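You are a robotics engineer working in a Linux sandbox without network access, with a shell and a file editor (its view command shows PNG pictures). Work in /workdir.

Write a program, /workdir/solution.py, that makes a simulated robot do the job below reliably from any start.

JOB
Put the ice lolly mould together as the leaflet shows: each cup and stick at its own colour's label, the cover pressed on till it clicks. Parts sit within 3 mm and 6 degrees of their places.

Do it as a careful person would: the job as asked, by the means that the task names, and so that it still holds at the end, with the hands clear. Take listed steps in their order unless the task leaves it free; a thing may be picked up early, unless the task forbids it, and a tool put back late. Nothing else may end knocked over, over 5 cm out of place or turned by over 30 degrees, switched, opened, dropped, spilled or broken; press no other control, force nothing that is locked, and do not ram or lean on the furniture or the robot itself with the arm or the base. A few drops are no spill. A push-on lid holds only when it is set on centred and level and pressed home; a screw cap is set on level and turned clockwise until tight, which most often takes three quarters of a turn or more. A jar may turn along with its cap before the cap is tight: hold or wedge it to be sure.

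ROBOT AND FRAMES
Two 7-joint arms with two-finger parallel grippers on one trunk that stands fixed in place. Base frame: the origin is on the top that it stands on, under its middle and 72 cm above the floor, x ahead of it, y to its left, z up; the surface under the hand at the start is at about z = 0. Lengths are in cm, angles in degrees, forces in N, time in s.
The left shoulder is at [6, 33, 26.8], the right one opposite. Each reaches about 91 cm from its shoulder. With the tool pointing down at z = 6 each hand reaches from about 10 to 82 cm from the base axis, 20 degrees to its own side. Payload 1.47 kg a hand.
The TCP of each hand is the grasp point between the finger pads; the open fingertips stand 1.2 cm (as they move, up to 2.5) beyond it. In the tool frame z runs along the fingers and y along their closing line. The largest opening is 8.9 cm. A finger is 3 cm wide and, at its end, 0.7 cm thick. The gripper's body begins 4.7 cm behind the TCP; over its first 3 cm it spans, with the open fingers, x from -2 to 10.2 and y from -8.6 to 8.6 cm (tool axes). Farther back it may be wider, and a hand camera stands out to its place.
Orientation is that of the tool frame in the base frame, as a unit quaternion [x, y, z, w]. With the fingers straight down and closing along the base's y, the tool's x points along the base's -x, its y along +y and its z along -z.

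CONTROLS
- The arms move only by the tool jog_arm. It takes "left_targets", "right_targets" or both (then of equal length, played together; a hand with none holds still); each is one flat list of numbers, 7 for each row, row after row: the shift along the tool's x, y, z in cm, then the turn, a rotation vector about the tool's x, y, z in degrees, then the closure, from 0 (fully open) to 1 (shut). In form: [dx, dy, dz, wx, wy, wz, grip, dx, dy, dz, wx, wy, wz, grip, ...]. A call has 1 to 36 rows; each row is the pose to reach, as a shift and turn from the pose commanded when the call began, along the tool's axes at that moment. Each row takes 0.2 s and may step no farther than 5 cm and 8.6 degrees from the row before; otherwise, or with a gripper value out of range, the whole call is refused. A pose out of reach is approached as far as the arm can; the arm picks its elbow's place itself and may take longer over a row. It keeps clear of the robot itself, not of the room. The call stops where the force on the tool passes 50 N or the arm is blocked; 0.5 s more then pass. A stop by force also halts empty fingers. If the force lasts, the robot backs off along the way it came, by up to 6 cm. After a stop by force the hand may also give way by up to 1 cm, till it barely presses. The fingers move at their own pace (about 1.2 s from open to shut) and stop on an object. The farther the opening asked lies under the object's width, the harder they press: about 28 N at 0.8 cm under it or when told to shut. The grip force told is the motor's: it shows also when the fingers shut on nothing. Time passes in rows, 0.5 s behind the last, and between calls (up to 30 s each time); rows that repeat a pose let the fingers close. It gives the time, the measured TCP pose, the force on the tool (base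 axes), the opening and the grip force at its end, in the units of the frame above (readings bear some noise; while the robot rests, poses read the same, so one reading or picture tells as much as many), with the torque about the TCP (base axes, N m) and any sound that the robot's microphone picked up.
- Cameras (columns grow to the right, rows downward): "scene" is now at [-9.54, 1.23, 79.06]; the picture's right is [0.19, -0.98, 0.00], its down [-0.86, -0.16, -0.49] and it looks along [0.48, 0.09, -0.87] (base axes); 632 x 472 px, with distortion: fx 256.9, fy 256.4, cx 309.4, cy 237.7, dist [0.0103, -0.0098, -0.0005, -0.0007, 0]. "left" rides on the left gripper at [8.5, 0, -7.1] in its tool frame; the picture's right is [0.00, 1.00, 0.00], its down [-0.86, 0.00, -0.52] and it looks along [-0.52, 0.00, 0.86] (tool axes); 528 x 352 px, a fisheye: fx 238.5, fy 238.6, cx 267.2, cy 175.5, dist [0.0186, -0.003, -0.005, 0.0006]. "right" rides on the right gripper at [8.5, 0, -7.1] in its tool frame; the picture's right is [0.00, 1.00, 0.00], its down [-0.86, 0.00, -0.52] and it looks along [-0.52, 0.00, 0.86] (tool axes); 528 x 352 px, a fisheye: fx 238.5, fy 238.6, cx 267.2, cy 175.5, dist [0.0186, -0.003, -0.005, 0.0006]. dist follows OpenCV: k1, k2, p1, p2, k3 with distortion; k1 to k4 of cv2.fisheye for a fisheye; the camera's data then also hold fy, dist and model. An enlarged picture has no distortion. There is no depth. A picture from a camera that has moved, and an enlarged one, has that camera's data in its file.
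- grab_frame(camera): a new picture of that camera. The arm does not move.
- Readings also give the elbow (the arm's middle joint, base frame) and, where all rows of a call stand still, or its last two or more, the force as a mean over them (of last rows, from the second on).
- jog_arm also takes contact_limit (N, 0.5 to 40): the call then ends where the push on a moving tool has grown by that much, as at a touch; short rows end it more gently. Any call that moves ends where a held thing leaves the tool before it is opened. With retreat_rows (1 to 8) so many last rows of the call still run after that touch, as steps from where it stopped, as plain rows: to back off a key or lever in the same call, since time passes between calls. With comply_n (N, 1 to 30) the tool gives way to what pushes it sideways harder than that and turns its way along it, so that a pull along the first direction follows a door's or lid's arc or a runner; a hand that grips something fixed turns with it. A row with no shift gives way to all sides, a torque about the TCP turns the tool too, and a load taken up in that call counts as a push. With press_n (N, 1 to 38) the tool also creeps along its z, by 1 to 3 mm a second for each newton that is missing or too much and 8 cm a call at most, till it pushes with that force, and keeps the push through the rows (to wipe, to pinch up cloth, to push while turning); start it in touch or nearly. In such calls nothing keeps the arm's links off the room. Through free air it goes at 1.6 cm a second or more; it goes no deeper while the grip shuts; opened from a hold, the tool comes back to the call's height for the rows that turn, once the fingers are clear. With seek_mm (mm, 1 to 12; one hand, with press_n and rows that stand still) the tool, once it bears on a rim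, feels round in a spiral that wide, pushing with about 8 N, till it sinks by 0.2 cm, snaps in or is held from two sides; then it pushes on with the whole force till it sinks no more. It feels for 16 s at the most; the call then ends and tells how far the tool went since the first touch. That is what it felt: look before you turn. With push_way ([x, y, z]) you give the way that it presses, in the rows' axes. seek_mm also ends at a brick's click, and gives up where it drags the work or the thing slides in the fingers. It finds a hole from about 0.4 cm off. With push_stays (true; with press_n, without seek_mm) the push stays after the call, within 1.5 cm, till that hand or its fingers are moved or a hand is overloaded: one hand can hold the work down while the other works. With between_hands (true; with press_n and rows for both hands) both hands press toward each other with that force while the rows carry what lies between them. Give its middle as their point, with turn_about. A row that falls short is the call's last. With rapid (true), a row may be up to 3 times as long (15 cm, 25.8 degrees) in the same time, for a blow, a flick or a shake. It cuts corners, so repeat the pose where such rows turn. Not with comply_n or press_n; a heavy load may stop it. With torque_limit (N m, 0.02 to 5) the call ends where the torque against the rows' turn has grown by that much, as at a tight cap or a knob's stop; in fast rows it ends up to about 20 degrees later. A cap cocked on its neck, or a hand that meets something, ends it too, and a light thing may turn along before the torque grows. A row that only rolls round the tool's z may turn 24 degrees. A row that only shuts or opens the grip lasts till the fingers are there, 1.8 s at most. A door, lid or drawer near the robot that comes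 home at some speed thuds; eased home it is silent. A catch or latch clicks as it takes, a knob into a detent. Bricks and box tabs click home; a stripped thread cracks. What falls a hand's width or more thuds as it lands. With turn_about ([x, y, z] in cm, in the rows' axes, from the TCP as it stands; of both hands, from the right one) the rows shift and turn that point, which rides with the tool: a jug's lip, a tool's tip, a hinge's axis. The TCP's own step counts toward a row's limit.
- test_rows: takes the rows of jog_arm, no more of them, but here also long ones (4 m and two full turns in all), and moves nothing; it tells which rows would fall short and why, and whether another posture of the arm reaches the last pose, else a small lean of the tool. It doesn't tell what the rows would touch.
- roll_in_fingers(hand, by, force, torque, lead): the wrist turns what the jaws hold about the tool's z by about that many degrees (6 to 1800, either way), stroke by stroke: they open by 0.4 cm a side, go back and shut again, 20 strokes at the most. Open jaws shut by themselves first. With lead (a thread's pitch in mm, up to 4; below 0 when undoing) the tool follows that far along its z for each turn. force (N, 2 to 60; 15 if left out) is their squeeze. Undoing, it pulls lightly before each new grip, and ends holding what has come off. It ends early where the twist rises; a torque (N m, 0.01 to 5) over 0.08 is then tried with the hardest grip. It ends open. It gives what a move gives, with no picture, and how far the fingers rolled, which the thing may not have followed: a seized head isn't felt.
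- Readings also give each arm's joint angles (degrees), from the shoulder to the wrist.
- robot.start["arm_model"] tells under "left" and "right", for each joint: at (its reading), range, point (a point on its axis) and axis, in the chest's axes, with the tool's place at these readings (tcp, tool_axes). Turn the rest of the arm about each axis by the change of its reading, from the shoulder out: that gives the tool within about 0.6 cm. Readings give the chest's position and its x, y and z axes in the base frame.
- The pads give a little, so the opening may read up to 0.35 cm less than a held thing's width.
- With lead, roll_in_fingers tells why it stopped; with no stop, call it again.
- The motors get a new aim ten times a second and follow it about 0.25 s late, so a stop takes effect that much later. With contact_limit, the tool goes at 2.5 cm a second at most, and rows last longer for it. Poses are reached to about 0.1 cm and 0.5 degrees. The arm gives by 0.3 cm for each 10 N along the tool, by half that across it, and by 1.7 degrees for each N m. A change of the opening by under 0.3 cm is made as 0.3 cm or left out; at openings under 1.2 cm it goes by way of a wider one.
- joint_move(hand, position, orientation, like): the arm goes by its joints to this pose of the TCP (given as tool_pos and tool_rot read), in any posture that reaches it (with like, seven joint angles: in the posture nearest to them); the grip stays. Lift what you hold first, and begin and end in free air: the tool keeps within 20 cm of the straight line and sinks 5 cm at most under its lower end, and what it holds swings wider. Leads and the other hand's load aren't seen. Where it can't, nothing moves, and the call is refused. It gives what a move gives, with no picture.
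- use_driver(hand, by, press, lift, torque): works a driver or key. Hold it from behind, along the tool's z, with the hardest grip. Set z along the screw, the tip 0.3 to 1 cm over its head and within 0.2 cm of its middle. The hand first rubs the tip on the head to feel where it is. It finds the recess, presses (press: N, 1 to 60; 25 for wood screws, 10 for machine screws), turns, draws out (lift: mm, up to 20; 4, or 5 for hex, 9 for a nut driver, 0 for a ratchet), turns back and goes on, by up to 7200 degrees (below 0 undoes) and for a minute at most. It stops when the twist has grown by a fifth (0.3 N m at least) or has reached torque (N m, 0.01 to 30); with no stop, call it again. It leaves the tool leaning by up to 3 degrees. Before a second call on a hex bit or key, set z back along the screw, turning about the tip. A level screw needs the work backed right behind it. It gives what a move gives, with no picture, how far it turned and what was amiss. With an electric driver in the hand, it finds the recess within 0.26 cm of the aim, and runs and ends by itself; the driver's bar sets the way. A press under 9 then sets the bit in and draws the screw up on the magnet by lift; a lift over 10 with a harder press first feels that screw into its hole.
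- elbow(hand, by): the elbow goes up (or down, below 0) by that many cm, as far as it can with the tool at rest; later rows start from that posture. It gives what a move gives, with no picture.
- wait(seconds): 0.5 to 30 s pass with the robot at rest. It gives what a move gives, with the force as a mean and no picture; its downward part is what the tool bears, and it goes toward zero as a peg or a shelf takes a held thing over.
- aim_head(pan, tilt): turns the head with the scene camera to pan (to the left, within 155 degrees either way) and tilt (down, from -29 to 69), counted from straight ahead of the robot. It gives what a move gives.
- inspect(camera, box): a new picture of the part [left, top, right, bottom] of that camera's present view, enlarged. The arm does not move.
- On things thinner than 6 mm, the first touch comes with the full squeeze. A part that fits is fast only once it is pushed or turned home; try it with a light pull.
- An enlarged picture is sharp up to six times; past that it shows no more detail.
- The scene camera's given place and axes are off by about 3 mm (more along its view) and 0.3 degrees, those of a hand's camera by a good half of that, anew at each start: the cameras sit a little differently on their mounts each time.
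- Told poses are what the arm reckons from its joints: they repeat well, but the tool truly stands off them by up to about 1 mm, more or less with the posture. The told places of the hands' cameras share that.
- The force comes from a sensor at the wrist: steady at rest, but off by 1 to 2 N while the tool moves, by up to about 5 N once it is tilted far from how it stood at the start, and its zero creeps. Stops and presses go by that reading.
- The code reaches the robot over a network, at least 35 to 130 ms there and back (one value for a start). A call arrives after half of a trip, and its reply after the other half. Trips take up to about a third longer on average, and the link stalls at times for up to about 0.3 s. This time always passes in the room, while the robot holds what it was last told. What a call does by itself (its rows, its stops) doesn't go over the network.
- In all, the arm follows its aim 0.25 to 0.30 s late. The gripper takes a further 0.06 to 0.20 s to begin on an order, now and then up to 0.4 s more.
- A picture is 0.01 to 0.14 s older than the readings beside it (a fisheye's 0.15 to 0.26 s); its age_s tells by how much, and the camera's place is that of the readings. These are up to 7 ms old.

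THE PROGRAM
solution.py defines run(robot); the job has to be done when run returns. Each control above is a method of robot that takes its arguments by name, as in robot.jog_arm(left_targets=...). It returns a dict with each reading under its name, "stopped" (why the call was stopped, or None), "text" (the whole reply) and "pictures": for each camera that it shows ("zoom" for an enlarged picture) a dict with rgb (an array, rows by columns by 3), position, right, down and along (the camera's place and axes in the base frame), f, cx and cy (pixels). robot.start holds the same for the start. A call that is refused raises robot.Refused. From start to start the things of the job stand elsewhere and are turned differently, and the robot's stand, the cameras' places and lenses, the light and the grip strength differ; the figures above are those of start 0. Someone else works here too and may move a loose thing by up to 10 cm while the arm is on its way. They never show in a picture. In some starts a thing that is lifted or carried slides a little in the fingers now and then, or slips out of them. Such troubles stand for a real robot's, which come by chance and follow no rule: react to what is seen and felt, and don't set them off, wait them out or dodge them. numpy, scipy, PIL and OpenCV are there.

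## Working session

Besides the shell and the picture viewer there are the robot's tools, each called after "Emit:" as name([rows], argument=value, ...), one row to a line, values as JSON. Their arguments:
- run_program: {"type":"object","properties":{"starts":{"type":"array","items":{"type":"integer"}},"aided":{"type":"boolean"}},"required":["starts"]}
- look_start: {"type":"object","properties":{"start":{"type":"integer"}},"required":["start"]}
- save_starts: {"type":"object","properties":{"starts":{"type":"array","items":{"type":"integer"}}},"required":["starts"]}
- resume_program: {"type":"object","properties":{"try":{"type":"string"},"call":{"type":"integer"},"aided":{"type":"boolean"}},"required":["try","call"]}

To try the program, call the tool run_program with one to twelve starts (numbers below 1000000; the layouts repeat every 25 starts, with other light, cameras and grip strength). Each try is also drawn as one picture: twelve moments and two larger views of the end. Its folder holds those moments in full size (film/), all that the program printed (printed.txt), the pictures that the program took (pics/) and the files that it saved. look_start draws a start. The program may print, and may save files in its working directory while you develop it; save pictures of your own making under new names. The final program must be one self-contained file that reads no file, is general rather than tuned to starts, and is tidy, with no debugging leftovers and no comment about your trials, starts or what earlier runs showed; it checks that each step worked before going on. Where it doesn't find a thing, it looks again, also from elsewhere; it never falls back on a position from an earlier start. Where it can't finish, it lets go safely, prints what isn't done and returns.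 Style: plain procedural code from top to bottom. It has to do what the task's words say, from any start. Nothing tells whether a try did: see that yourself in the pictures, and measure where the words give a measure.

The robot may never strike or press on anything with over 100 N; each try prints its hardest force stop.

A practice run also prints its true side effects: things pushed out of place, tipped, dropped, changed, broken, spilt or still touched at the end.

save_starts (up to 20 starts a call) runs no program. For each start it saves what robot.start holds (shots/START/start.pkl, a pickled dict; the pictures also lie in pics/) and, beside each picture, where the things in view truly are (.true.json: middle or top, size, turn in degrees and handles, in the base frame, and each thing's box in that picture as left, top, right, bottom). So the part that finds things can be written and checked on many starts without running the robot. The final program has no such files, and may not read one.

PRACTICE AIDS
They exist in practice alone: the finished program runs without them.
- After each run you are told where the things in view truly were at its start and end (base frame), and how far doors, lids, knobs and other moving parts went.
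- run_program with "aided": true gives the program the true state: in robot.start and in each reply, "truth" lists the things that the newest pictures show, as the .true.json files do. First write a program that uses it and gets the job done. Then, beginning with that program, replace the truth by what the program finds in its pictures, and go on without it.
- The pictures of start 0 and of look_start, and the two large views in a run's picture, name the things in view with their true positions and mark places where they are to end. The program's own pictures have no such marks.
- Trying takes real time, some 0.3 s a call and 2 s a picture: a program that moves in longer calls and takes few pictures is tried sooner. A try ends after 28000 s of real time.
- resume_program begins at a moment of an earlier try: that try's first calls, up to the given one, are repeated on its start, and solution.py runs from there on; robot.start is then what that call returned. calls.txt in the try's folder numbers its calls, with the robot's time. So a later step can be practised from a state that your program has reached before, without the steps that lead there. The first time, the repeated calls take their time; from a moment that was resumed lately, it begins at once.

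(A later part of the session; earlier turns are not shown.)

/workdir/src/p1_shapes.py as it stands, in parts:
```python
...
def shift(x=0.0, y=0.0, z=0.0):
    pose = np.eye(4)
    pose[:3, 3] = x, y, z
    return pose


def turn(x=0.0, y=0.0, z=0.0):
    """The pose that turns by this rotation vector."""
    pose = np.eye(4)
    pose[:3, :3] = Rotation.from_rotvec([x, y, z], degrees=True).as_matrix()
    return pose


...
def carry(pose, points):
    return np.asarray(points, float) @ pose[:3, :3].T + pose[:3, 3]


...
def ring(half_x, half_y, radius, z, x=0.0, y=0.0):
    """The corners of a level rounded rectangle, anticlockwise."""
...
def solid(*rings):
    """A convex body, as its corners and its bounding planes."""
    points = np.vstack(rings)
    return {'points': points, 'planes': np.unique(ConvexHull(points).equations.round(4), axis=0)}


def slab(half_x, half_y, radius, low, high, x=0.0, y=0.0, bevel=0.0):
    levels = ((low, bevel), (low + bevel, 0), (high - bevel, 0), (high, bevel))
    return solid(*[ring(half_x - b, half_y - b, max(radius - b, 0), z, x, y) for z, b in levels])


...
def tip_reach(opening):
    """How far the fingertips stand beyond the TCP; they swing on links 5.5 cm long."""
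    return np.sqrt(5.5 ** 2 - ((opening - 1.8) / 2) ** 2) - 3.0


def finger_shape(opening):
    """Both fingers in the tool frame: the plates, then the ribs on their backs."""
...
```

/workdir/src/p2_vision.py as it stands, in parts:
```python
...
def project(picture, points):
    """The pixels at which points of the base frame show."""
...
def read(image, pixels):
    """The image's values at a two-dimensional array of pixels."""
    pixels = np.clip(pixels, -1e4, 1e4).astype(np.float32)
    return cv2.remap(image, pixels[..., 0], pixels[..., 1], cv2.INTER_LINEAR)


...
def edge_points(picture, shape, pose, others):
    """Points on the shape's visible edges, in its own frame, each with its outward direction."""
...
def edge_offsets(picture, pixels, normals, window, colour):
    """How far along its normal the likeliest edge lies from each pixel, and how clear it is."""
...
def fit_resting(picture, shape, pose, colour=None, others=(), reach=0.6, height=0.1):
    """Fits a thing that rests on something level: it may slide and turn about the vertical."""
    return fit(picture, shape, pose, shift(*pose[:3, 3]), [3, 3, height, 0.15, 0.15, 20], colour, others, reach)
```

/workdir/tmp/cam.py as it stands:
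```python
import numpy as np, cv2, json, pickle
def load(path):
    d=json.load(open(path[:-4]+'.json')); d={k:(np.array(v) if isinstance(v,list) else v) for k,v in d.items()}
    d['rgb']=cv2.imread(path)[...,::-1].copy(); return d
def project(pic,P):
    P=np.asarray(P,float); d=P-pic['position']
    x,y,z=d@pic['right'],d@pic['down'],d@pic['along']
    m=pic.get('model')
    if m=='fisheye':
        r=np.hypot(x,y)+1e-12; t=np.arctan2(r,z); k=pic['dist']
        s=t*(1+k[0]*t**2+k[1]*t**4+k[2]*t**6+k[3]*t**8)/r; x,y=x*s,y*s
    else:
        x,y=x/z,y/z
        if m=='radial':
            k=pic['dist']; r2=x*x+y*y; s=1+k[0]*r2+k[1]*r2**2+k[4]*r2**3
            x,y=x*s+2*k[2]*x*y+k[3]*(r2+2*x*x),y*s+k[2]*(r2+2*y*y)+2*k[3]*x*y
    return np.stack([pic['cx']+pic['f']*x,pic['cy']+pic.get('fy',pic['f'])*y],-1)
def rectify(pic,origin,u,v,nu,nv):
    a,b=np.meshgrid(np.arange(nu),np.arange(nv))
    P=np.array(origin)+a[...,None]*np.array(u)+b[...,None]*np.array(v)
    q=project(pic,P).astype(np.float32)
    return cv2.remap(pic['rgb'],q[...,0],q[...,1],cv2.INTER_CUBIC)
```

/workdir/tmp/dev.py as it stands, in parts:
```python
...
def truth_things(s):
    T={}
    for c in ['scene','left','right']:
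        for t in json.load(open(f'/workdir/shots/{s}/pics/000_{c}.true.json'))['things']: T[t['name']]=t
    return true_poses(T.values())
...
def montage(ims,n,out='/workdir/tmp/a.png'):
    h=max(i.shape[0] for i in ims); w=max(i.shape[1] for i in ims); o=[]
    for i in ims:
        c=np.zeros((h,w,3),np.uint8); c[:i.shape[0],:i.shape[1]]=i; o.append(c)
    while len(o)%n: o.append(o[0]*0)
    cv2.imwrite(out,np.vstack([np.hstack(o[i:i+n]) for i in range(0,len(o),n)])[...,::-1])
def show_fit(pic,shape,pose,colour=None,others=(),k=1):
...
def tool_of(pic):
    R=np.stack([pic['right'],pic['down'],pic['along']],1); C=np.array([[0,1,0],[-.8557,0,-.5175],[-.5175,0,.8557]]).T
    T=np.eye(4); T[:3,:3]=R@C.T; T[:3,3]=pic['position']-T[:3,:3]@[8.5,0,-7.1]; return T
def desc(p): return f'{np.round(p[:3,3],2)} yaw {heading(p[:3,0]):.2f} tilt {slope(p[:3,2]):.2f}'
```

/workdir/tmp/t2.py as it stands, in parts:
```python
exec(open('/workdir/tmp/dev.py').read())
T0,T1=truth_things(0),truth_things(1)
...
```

View /workdir/tmp/a.png

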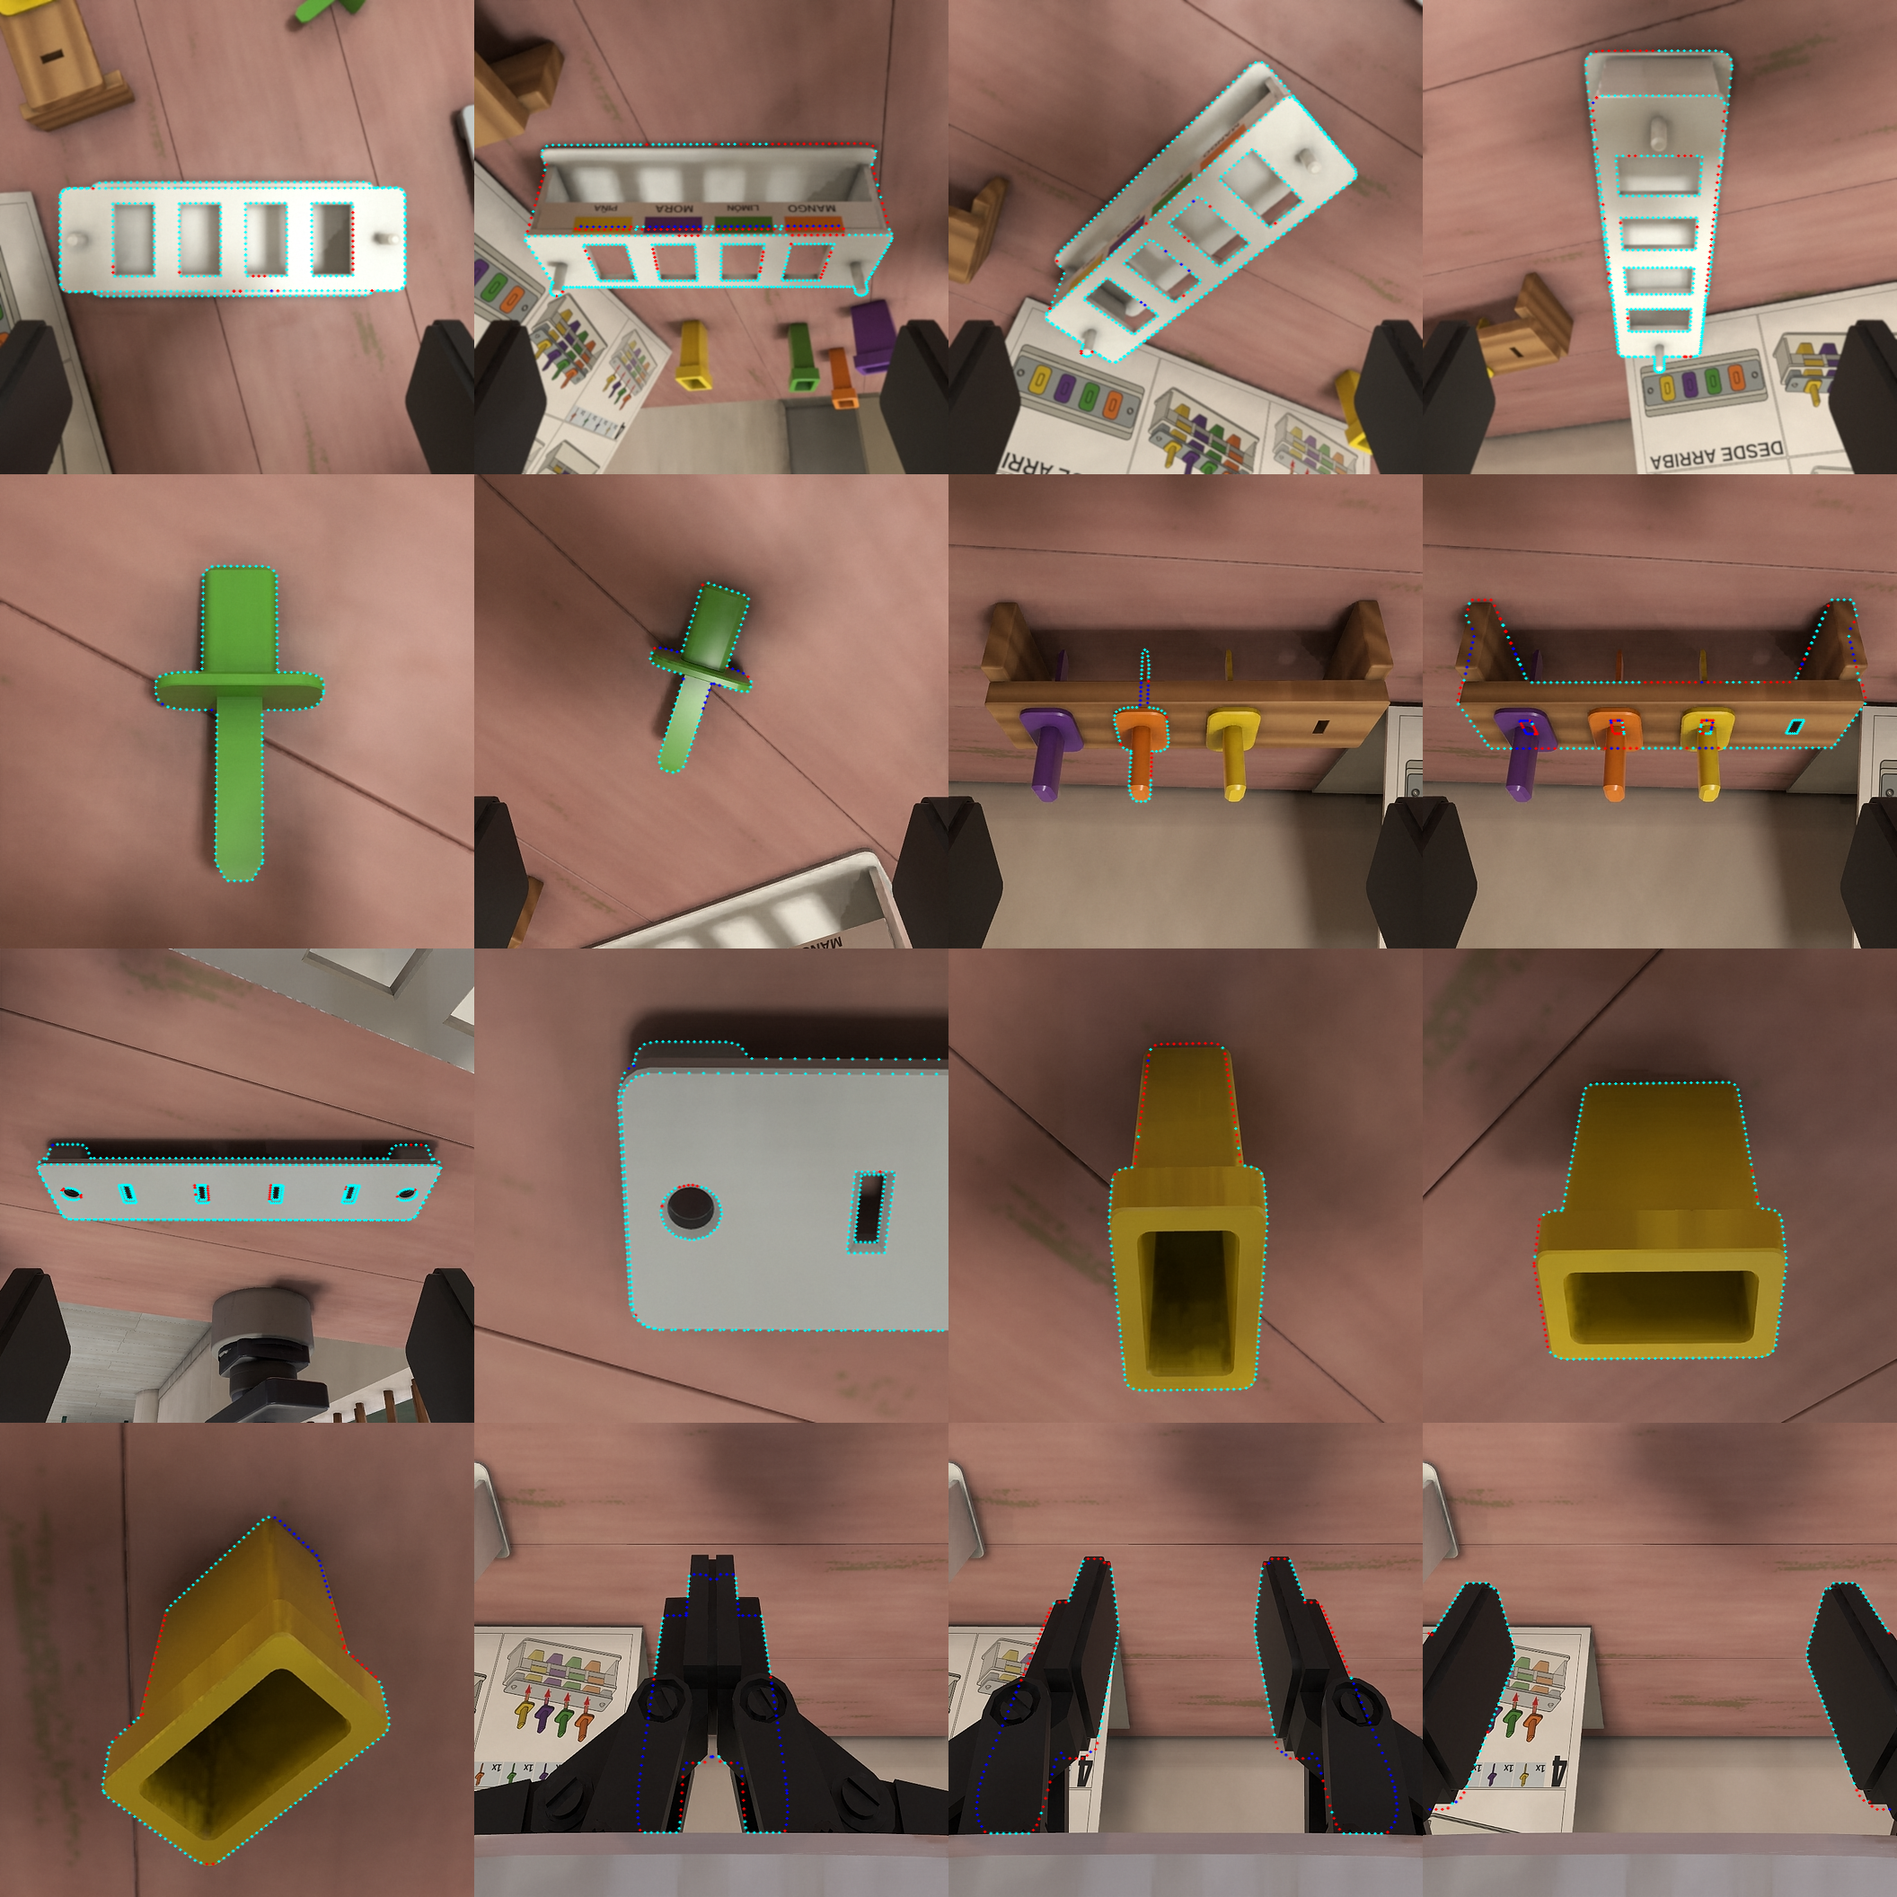

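```bash
cd /workdir; cat > tmp/dims.py <<'E'
exec(open('/workdir/tmp/dev.py').read())
from scipy.optimize import least_squares
def targets(pic,shape,pose,col,others=(),window=3):
    pts,out=edge_points(pic,shape,pose,others)
    px=project(pic,carry(pose,pts)); n=project(pic,carry(pose,pts+.01*out))-px; n/=np.linalg.norm(n,axis=1,keepdims=True)
    off,cl=edge_offsets(pic,px,n,window,col); k=(cl>.3)&(np.abs(off)<2*window)
    return (px+off[:,None]*n)[k]
def sdist(pic,shape,pose,t):
    d=[]
    for s in shape['solids']:
        h=cv2.convexHull(project(pic,carry(pose,s['points'])).astype(np.float32),returnPoints=False).ravel()
        p=project(pic,carry(pose,s['points'][h])); e=np.roll(p,-1,0)-p; L=np.linalg.norm(e,axis=1); k=L>1e-3; p,e,L=p[k],e[k],L[k]
        n=np.stack([e[:,1],-e[:,0]],1)/L[:,None]; n*=np.sign(((p-p.mean(0))*n).sum(1))[:,None]
        d.append(((t[:,None]-p)*n).sum(2).max(1))
    return np.min(d,0)
def tune(make,x0,items,shared=False,rot=.3,prior=.3,rounds=4):
    # items: (pic,pose,colour,others,arg)
    x=np.array(x0,float); P=[it[1] for it in items]; m=len(x); npose=1 if shared else len(items); d=np.zeros((npose,6))
    def poses(d): return [p@shift(*d[0 if shared else i,:3])@turn(*d[0 if shared else i,3:]) for i,p in enumerate(P)]
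    for r in range(rounds):
        T=[targets(it[0],make(x,it[4]),p,it[2],it[3],[6,4,3,2][min(r,3)]) for it,p in zip(items,poses(d))]
        def f(v):
            dd=v[m:].reshape(-1,6); sh={a:make(v[:m],a) for a in set(it[4] for it in items)}
            return np.concatenate([sdist(it[0],sh[it[4]],p,t) for it,p,t in zip(items,poses(dd),T)]+[(v[:m]-x0)/prior,(dd[:,3:]/rot).ravel(),(dd[:,:3]/.5).ravel()])
        s=least_squares(f,np.r_[x,d.ravel()]+1e-4,loss='cauchy',diff_step=None,max_nfev=15,x_scale=.1); x=s.x[:m]; d=s.x[m:].reshape(-1,6)
    print(np.round(x,3),'rms',np.median(np.abs(s.fun))*1.48); print(np.round(d,2))
    return x,poses(d)
E
cat > tmp/t3.py <<'E'
exec(open('/workdir/tmp/dims.py').read())
T0,T1=truth_things(0),truth_things(1)
def cup(x,a): return {'solids':[slab(x[0],2.76,x[1],x[7],7.6,bevel=.05),solid(ring(x[2],x[3],x[4],0),ring(x[5],x[6],x[4],x[7]))],'loops':[]}
items=[]
for n in ('019','021','024','026'):
    pic=load(f'runs/007_start1/pics/{n}_zoom.png'); p,q=fit_resting(pic,SHAPES['cup'],T1['yellow cup'],'yellow',height=.3); items.append((pic,p,'yellow',(),0))
x,P=tune(cup,[1.65,.4,1,2.1,.3,1.25,2.35,6.2],items)
for p in P: print(desc(p))
def stick(x,a): return {'solids':[slab(1.4,2.4,x[0],5.2,x[1],bevel=.05),solid(ring(.5,x[2],x[3],x[1]),ring(.5,x[2],x[3],9.2-x[4]),ring(.5-x[4],x[2]-x[4],x[3]-x[4],9.2)),solid(ring(x[5],x[6],0,0),ring(x[7],x[8],0,x[9]),ring(x[7],x[8],0,5.2))],'loops':[]}
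items=[]
for run,n,name,T in [('005_start0',n,'green stick',T0) for n in ('036','038','047')]:
    pic=load(f'runs/{run}/pics/{n}_zoom.png'); p,q=fit_resting(pic,SHAPES['stick'],T[name],'green',height=.3); items.append((pic,p,'green',(),0))
st=[(SHAPES['stand'],T0['stand'])]
for n in ('049','051'):
  for c in('yellow','purple'):
    pic=load(f'runs/005_start0/pics/{n}_zoom.png'); p,q=fit_resting(pic,SHAPES['stick'],T0[c+' stick'],c,st,height=.3); items.append((pic,p,c,st,0))
pic=load('runs/009_start1/pics/107_zoom.png'); T=tool_of(pic); fs=[(finger_shape(1.0),T)]
p,q=fit(pic,SHAPES['stick'],T@shift(z=8.7)@turn(x=180)@turn(z=90),T,[.5,.5,.5,1,3,1],'green',fs); print(q); items.append((pic,p,'green',fs,0))
x,P=tune(stick,[.9,5.6,1.1,.4,.15,.08,.35,.15,.65,.5],items,rot=1)
def fing(x,w):
    tip=np.sqrt(5.5**2-((w-x[0])/2)**2)-3.0; up=turn(x=90)
    layers=((x[1],2.1,x[2],x[3],x[4],2.1),(x[5],x[11],x[2],0,x[3],x[11]+x[6]),(.8,2.6,x[7],x[4],x[8],2.6+x[9]))
    return {'loops':[],'solids':[solid(*[carry(up,ring(hx,hz,r,s*(w/2+x[10]+d),y=tip-b)) for d in (i,o)]) for hx,hz,r,i,o,b in layers for s in(-1,1)]}
items=[]
for n,w in (('080',0),('083',2.2),('085',4.47),('087',6.67),('089',8.88)):
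    pic=load(f'runs/009_start1/pics/{n}_zoom.png'); T=tool_of(pic); items.append((pic,T@shift(.06,0,-.34),'dark',[({'solids':[slab(4,10,0,-8,tip_reach(w)-4.0)]},T@shift(z=-.3))],w))
x,P=tune(fing,[1.8,1.6,.4,.2,.7,1.5,.1,.6,1.45,.8,0,2.0],items,shared=True,rot=.1)
montage([show_fit(it[0],fing(x,it[4]),p,'dark',it[3]) for it,p in zip(items,P)][::2],3)
E
time python3 tmp/t3.py
```

```text
[1.66  0.292 1.157 2.124 0.292 1.316 2.4   6.141] rms 0.16725126743552785
[[-0.01  0.   -0.1   0.    0.04 -0.01]
 [-0.01  0.22 -0.18  0.32  0.07  0.  ]
 [-0.31  0.01 -0.27  0.2   0.31 -0.05]
 [-0.23  0.17 -0.28  0.02  0.55  0.18]]
[39.45 53.12  0.22] yaw -42.46 tilt 0.04
[39.31 53.05  0.21] yaw -42.43 tilt 0.35
[39.45 53.04  0.21] yaw -42.46 tilt 0.32
[39.27 53.05  0.26] yaw -42.51 tilt 0.43
0.8235294117647058
[ 0.793  5.556  1.098  0.413  0.207 -0.05   0.354  0.148  0.653  0.502] rms 0.20536972169001086
[[ 0.21  0.   -0.    0.01 -1.17  0.04]
 [ 0.04  0.   -0.01  0.02 -0.82  0.1 ]
 [ 0.08 -0.01 -0.   -0.09 -0.78 -0.01]
 [ 0.01  0.06 -0.06 -0.08 -0.17 -0.02]
 [-0.01  0.1   0.05  0.84  0.02 -0.12]
 [-0.   -0.05  0.05  0.09  0.04  0.24]
 [-0.01 -0.03  0.05  0.22 -0.02 -0.09]
 [ 0.   -0.01  0.03 -0.19  0.   -0.43]]
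[1.808 1.589 0.404 0.197 0.683 1.515 0.117 0.6   1.45  0.8   0.008 2.   ] rms 0.16132227891478476
[[ 0.01  0.01  0.01  0.    0.03 -0.01]]
real	0m13.924s
user	0m18.051s
sys	0m0.160s
```

```bash
cd /workdir && ls -la . src tmp runs && cat src/p1_shapes.py
```

```text
.:
total 44
drwxr-xr-x  8 agent agent 4096 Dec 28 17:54 .
drwxr-xr-x 22 root  root  4096 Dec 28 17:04 ..
drwxr-xr-x  2 agent agent 4096 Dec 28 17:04 pics
drwxr-xr-x 10 agent agent 4096 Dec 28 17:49 runs
drwxr-xr-x 27 agent agent 4096 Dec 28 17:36 shots
-rw-r--r--  1 agent agent 7409 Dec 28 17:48 solution.py
drwxr-xr-x  2 agent agent 4096 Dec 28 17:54 src
drwxr-xr-x  3 agent agent 4096 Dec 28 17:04 start0
drwxr-xr-x  2 agent agent 4096 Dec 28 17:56 tmp

runs:
total 40
drwxr-xr-x 10 agent agent 4096 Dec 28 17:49 .
drwxr-xr-x  8 agent agent 4096 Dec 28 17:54 ..
drwxr-xr-x  3 agent agent 4096 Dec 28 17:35 002_start1
drwxr-xr-x  4 agent agent 4096 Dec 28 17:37 004_start0
drwxr-xr-x  4 agent agent 4096 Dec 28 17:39 005_start0
drwxr-xr-x  4 agent agent 4096 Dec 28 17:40 006_start0
drwxr-xr-x  4 agent agent 4096 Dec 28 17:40 006_start6
drwxr-xr-x  4 agent agent 4096 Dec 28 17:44 007_start1
drwxr-xr-x  4 agent agent 4096 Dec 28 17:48 008_start1
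drwxr-xr-x  4 agent agent 4096 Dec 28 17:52 009_start1

src:
total 28
drwxr-xr-x 2 agent agent 4096 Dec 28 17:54 .
drwxr-xr-x 8 agent agent 4096 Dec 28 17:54 ..
-rw-r--r-- 1 agent agent 6165 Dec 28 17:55 p1_shapes.py
-rw-r--r-- 1 agent agent 9251 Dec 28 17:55 p2_vision.py

tmp:
total 8740
drwxr-xr-x 2 agent agent    4096 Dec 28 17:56 .
drwxr-xr-x 8 agent agent    4096 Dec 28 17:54 ..
-rw-r--r-- 1 agent agent  940959 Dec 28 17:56 a.png
-rw-r--r-- 1 agent agent  886718 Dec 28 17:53 b.png
-rw-r--r-- 1 agent agent    1072 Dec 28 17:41 cam.py
-rw-r--r-- 1 agent agent    2494 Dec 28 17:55 dev.py
-rw-r--r-- 1 agent agent    1889 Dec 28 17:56 dims.py
-rw-r--r-- 1 agent agent    1893 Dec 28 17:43 kin.py
-rw-r--r-- 1 agent agent     458 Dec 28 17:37 m.py
-rw-r--r-- 1 agent agent    1495 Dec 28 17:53 meas.py
-rw-r--r-- 1 agent agent     475 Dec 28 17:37 mont.py
-rw-r--r-- 1 agent agent 2506060 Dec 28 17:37 mont0.png
-rw-r--r-- 1 agent agent 2581180 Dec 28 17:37 mont1.png
-rw-r--r-- 1 agent agent 1955698 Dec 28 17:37 mont2.png
-rw-r--r-- 1 agent agent     612 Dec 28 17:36 summ.py
-rw-r--r-- 1 agent agent    1174 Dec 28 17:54 t1.py
-rw-r--r-- 1 agent agent    1033 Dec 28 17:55 t2.py
-rw-r--r-- 1 agent agent    2314 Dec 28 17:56 t3.py
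-rw-r--r-- 1 agent agent     565 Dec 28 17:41 top.py
-rw-r--r-- 1 agent agent    5387 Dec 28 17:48 x2.py
-rw-r--r-- 1 agent agent    1910 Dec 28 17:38 xlib.py
"""Puts the ice lolly mould together: cups into the rack, cover on, sticks in.

Lengths are in cm and angles in degrees. A pose is a 4 x 4 matrix in the base frame.
"""
import itertools

import cv2
import numpy as np
from scipy.spatial import ConvexHull
from scipy.spatial.transform import Rotation

# ---------------------------------------------------------------- poses

UP = np.array([0.0, 0.0, 1.0])


def shift(x=0.0, y=0.0, z=0.0):
    pose = np.eye(4)
    pose[:3, 3] = x, y, z
    return pose


def turn(x=0.0, y=0.0, z=0.0):
    """The pose that turns by this rotation vector."""
    pose = np.eye(4)
    pose[:3, :3] = Rotation.from_rotvec([x, y, z], degrees=True).as_matrix()
    return pose


def inverse(pose):
    return np.linalg.inv(pose)


def carry(pose, points):
    return np.asarray(points, float) @ pose[:3, :3].T + pose[:3, 3]


def turn_of(pose):
    return Rotation.from_matrix(pose[:3, :3]).as_rotvec(degrees=True)


def apart(a, b):
    """The distance and the angle between two poses."""
    step = inverse(a) @ b
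    return np.linalg.norm(step[:3, 3]), np.linalg.norm(turn_of(step))


def heading(vector):
    return np.degrees(np.arctan2(vector[1], vector[0]))


def slope(vector):
    """The angle between a unit vector and the vertical."""
    return np.degrees(np.arccos(np.clip(vector[2], -1, 1)))


def on_table(x, y, yaw):
    return shift(x, y) @ turn(z=yaw)


# ---------------------------------------------------------------- shapes of the parts


def ring(half_x, half_y, radius, z, x=0.0, y=0.0):
    """The corners of a level rounded rectangle, anticlockwise."""
    corners = []
    for quarter, (sx, sy) in enumerate(((1, 1), (-1, 1), (-1, -1), (1, -1))):
        for angle in np.radians(90 * quarter + np.array([0, 30, 60, 90] if radius else [0])):
            corners.append([x + sx * (half_x - radius) + radius * np.cos(angle),
                            y + sy * (half_y - radius) + radius * np.sin(angle), z])
    return np.array(corners)


def solid(*rings):
    """A convex body, as its corners and its bounding planes."""
    points = np.vstack(rings)
    return {'points': points, 'planes': np.unique(ConvexHull(points).equations.round(4), axis=0)}


def slab(half_x, half_y, radius, low, high, x=0.0, y=0.0, bevel=0.0):
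    levels = ((low, bevel), (low + bevel, 0), (high - bevel, 0), (high, bevel))
    return solid(*[ring(half_x - b, half_y - b, max(radius - b, 0), z, x, y) for z, b in levels])


def block(half_x, half_y, low, high, x=0.0, y=0.0):
    """A box that the arms keep clear of: its centre and its half sizes."""
    return shift(x, y, (low + high) / 2), np.array([half_x, half_y, (high - low) / 2])


COLOURS = ('yellow', 'purple', 'green', 'orange')
HOLES = (-6.9, -2.3, 2.3, 6.9)
PINS = (-10.4, 10.4)
STAND_SLOTS = (-7.5, -2.5, 2.5, 7.5)
RACK_TOP, COVER_TOP, STAND_TOP = 7.0, 1.95, 5.8
CUP_RIM, CUP_TOP = 6.2, 7.6
BLADE, GUARD_TOP, STICK_TOP = 5.2, 5.6, 9.2
LABEL_Y, LABEL_Z = -3.62, 6.15

# solids: convex pieces; loops: rims of holes in the top face; blocks: boxes to keep clear of.
SHAPES = {
    'rack': {
        'solids': [slab(12.0, 3.6, 0.6, 6.5, RACK_TOP, bevel=0.05), slab(12.0, 4.8, 0.9, 0, 0.4, bevel=0.05)]
        + [slab(0.25, 3.4, 0, 0.4, 6.5, x=x) for x in (-11.55, 11.55)]
        + [slab(0.4, 0.4, 0.39, RACK_TOP - 0.2, 9.4, x=x, bevel=0.15) for x in PINS],
        'loops': [ring(11.97, 3.57, 0.6, RACK_TOP)] + [ring(1.43, 2.53, 0, RACK_TOP, x=x) for x in HOLES],
        'blocks': [block(12.0, 3.6, 0, RACK_TOP), block(12.0, 4.8, 0, 0.4)]
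        + [block(0.4, 0.4, RACK_TOP, 9.4, x=x) for x in PINS]},
    'cover': {
        'solids': [slab(11.7, 2.8, 0.6, 1.45, COVER_TOP, bevel=0.05)]
        + [slab(1.1, 2.4, 0.4, 0, 1.45, x=x) for x in PINS],
        'loops': [ring(11.65, 2.75, 0.55, COVER_TOP)] + [ring(0.38, 0.88, 0, COVER_TOP, x=x) for x in HOLES]
        + [ring(0.23, 0.73, 0, COVER_TOP - 0.15, x=x) for x in HOLES]
        + [ring(0.6, 0.6, 0.59, COVER_TOP, x=x) for x in PINS],
        'blocks': [block(11.7, 2.8, 0, COVER_TOP)]},
    'cup': {
        'solids': [slab(1.65, 2.75, 0.4, CUP_RIM, CUP_TOP, bevel=0.05),
                   solid(ring(1.0, 2.1, 0.3, 0), ring(1.25, 2.35, 0.3, CUP_RIM))],
        'loops': [],
        'blocks': [block(1.65, 2.75, CUP_RIM, CUP_TOP), block(1.2, 2.3, 0, CUP_RIM)]},
    'stick': {
        'solids': [slab(1.4, 2.4, 0.9, BLADE, GUARD_TOP, bevel=0.05),
                   solid(ring(0.5, 1.1, 0.4, GUARD_TOP), ring(0.5, 1.1, 0.4, STICK_TOP - 0.15),
                         ring(0.35, 0.95, 0.25, STICK_TOP)),
                   solid(ring(0.08, 0.35, 0, 0), ring(0.15, 0.65, 0, 0.5), ring(0.15, 0.65, 0, BLADE))],
        'loops': [],
        'blocks': [block(1.4, 2.4, BLADE, GUARD_TOP), block(0.5, 1.1, GUARD_TOP, STICK_TOP),
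                   block(0.15, 0.65, 0, BLADE)]},
    'stand': {
        'solids': [slab(10.5, 2.8, 0, 4.6, STAND_TOP)]
        + [slab(0.6, 2.6, 0, 0, 4.6, x=x) for x in (-9.9, 9.9)]
        + [slab(0.6, 4.0, 0, 0, 1.2, x=x) for x in (-9.9, 9.9)],
        'loops': [ring(0.31, 0.81, 0, STAND_TOP, x=x) for x in STAND_SLOTS],
        'blocks': [block(10.5, 2.8, 0, STAND_TOP)] + [block(0.6, 4.0, 0, 1.2, x=x) for x in (-9.9, 9.9)]},
    'leaflet': {
        'solids': [solid(ring(21.0, 9.65, 0, 0), ring(21.0, 0.05, 0, 26.5, y=1.0))],
        'loops': [],
        'blocks': []},
}

# ---------------------------------------------------------------- shape of a hand

OPEN = 8.9


def tip_reach(opening):
    """How far the fingertips stand beyond the TCP; they swing on links 5.5 cm long."""
    return np.sqrt(5.5 ** 2 - ((opening - 1.8) / 2) ** 2) - 3.0


def finger_shape(opening):
    """Both fingers in the tool frame: the plates, then the ribs on their backs."""
    tip, upright = tip_reach(opening), turn(x=90)
    layers = ((1.6, 2.1, 0.4, 0.2, 0.7, 2.1), (1.5, 2.0, 0.4, 0.0, 0.2, 2.1), (0.8, 2.6, 0.6, 0.7, 1.45, 3.4))
    return {'loops': [], 'solids': [
        solid(*[carry(upright, ring(hx, hz, radius, side * (opening / 2 + depth), y=tip - back))
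                for depth in (inner, outer)])
        for hx, hz, radius, inner, outer, back in layers for side in (-1, 1)]}
```

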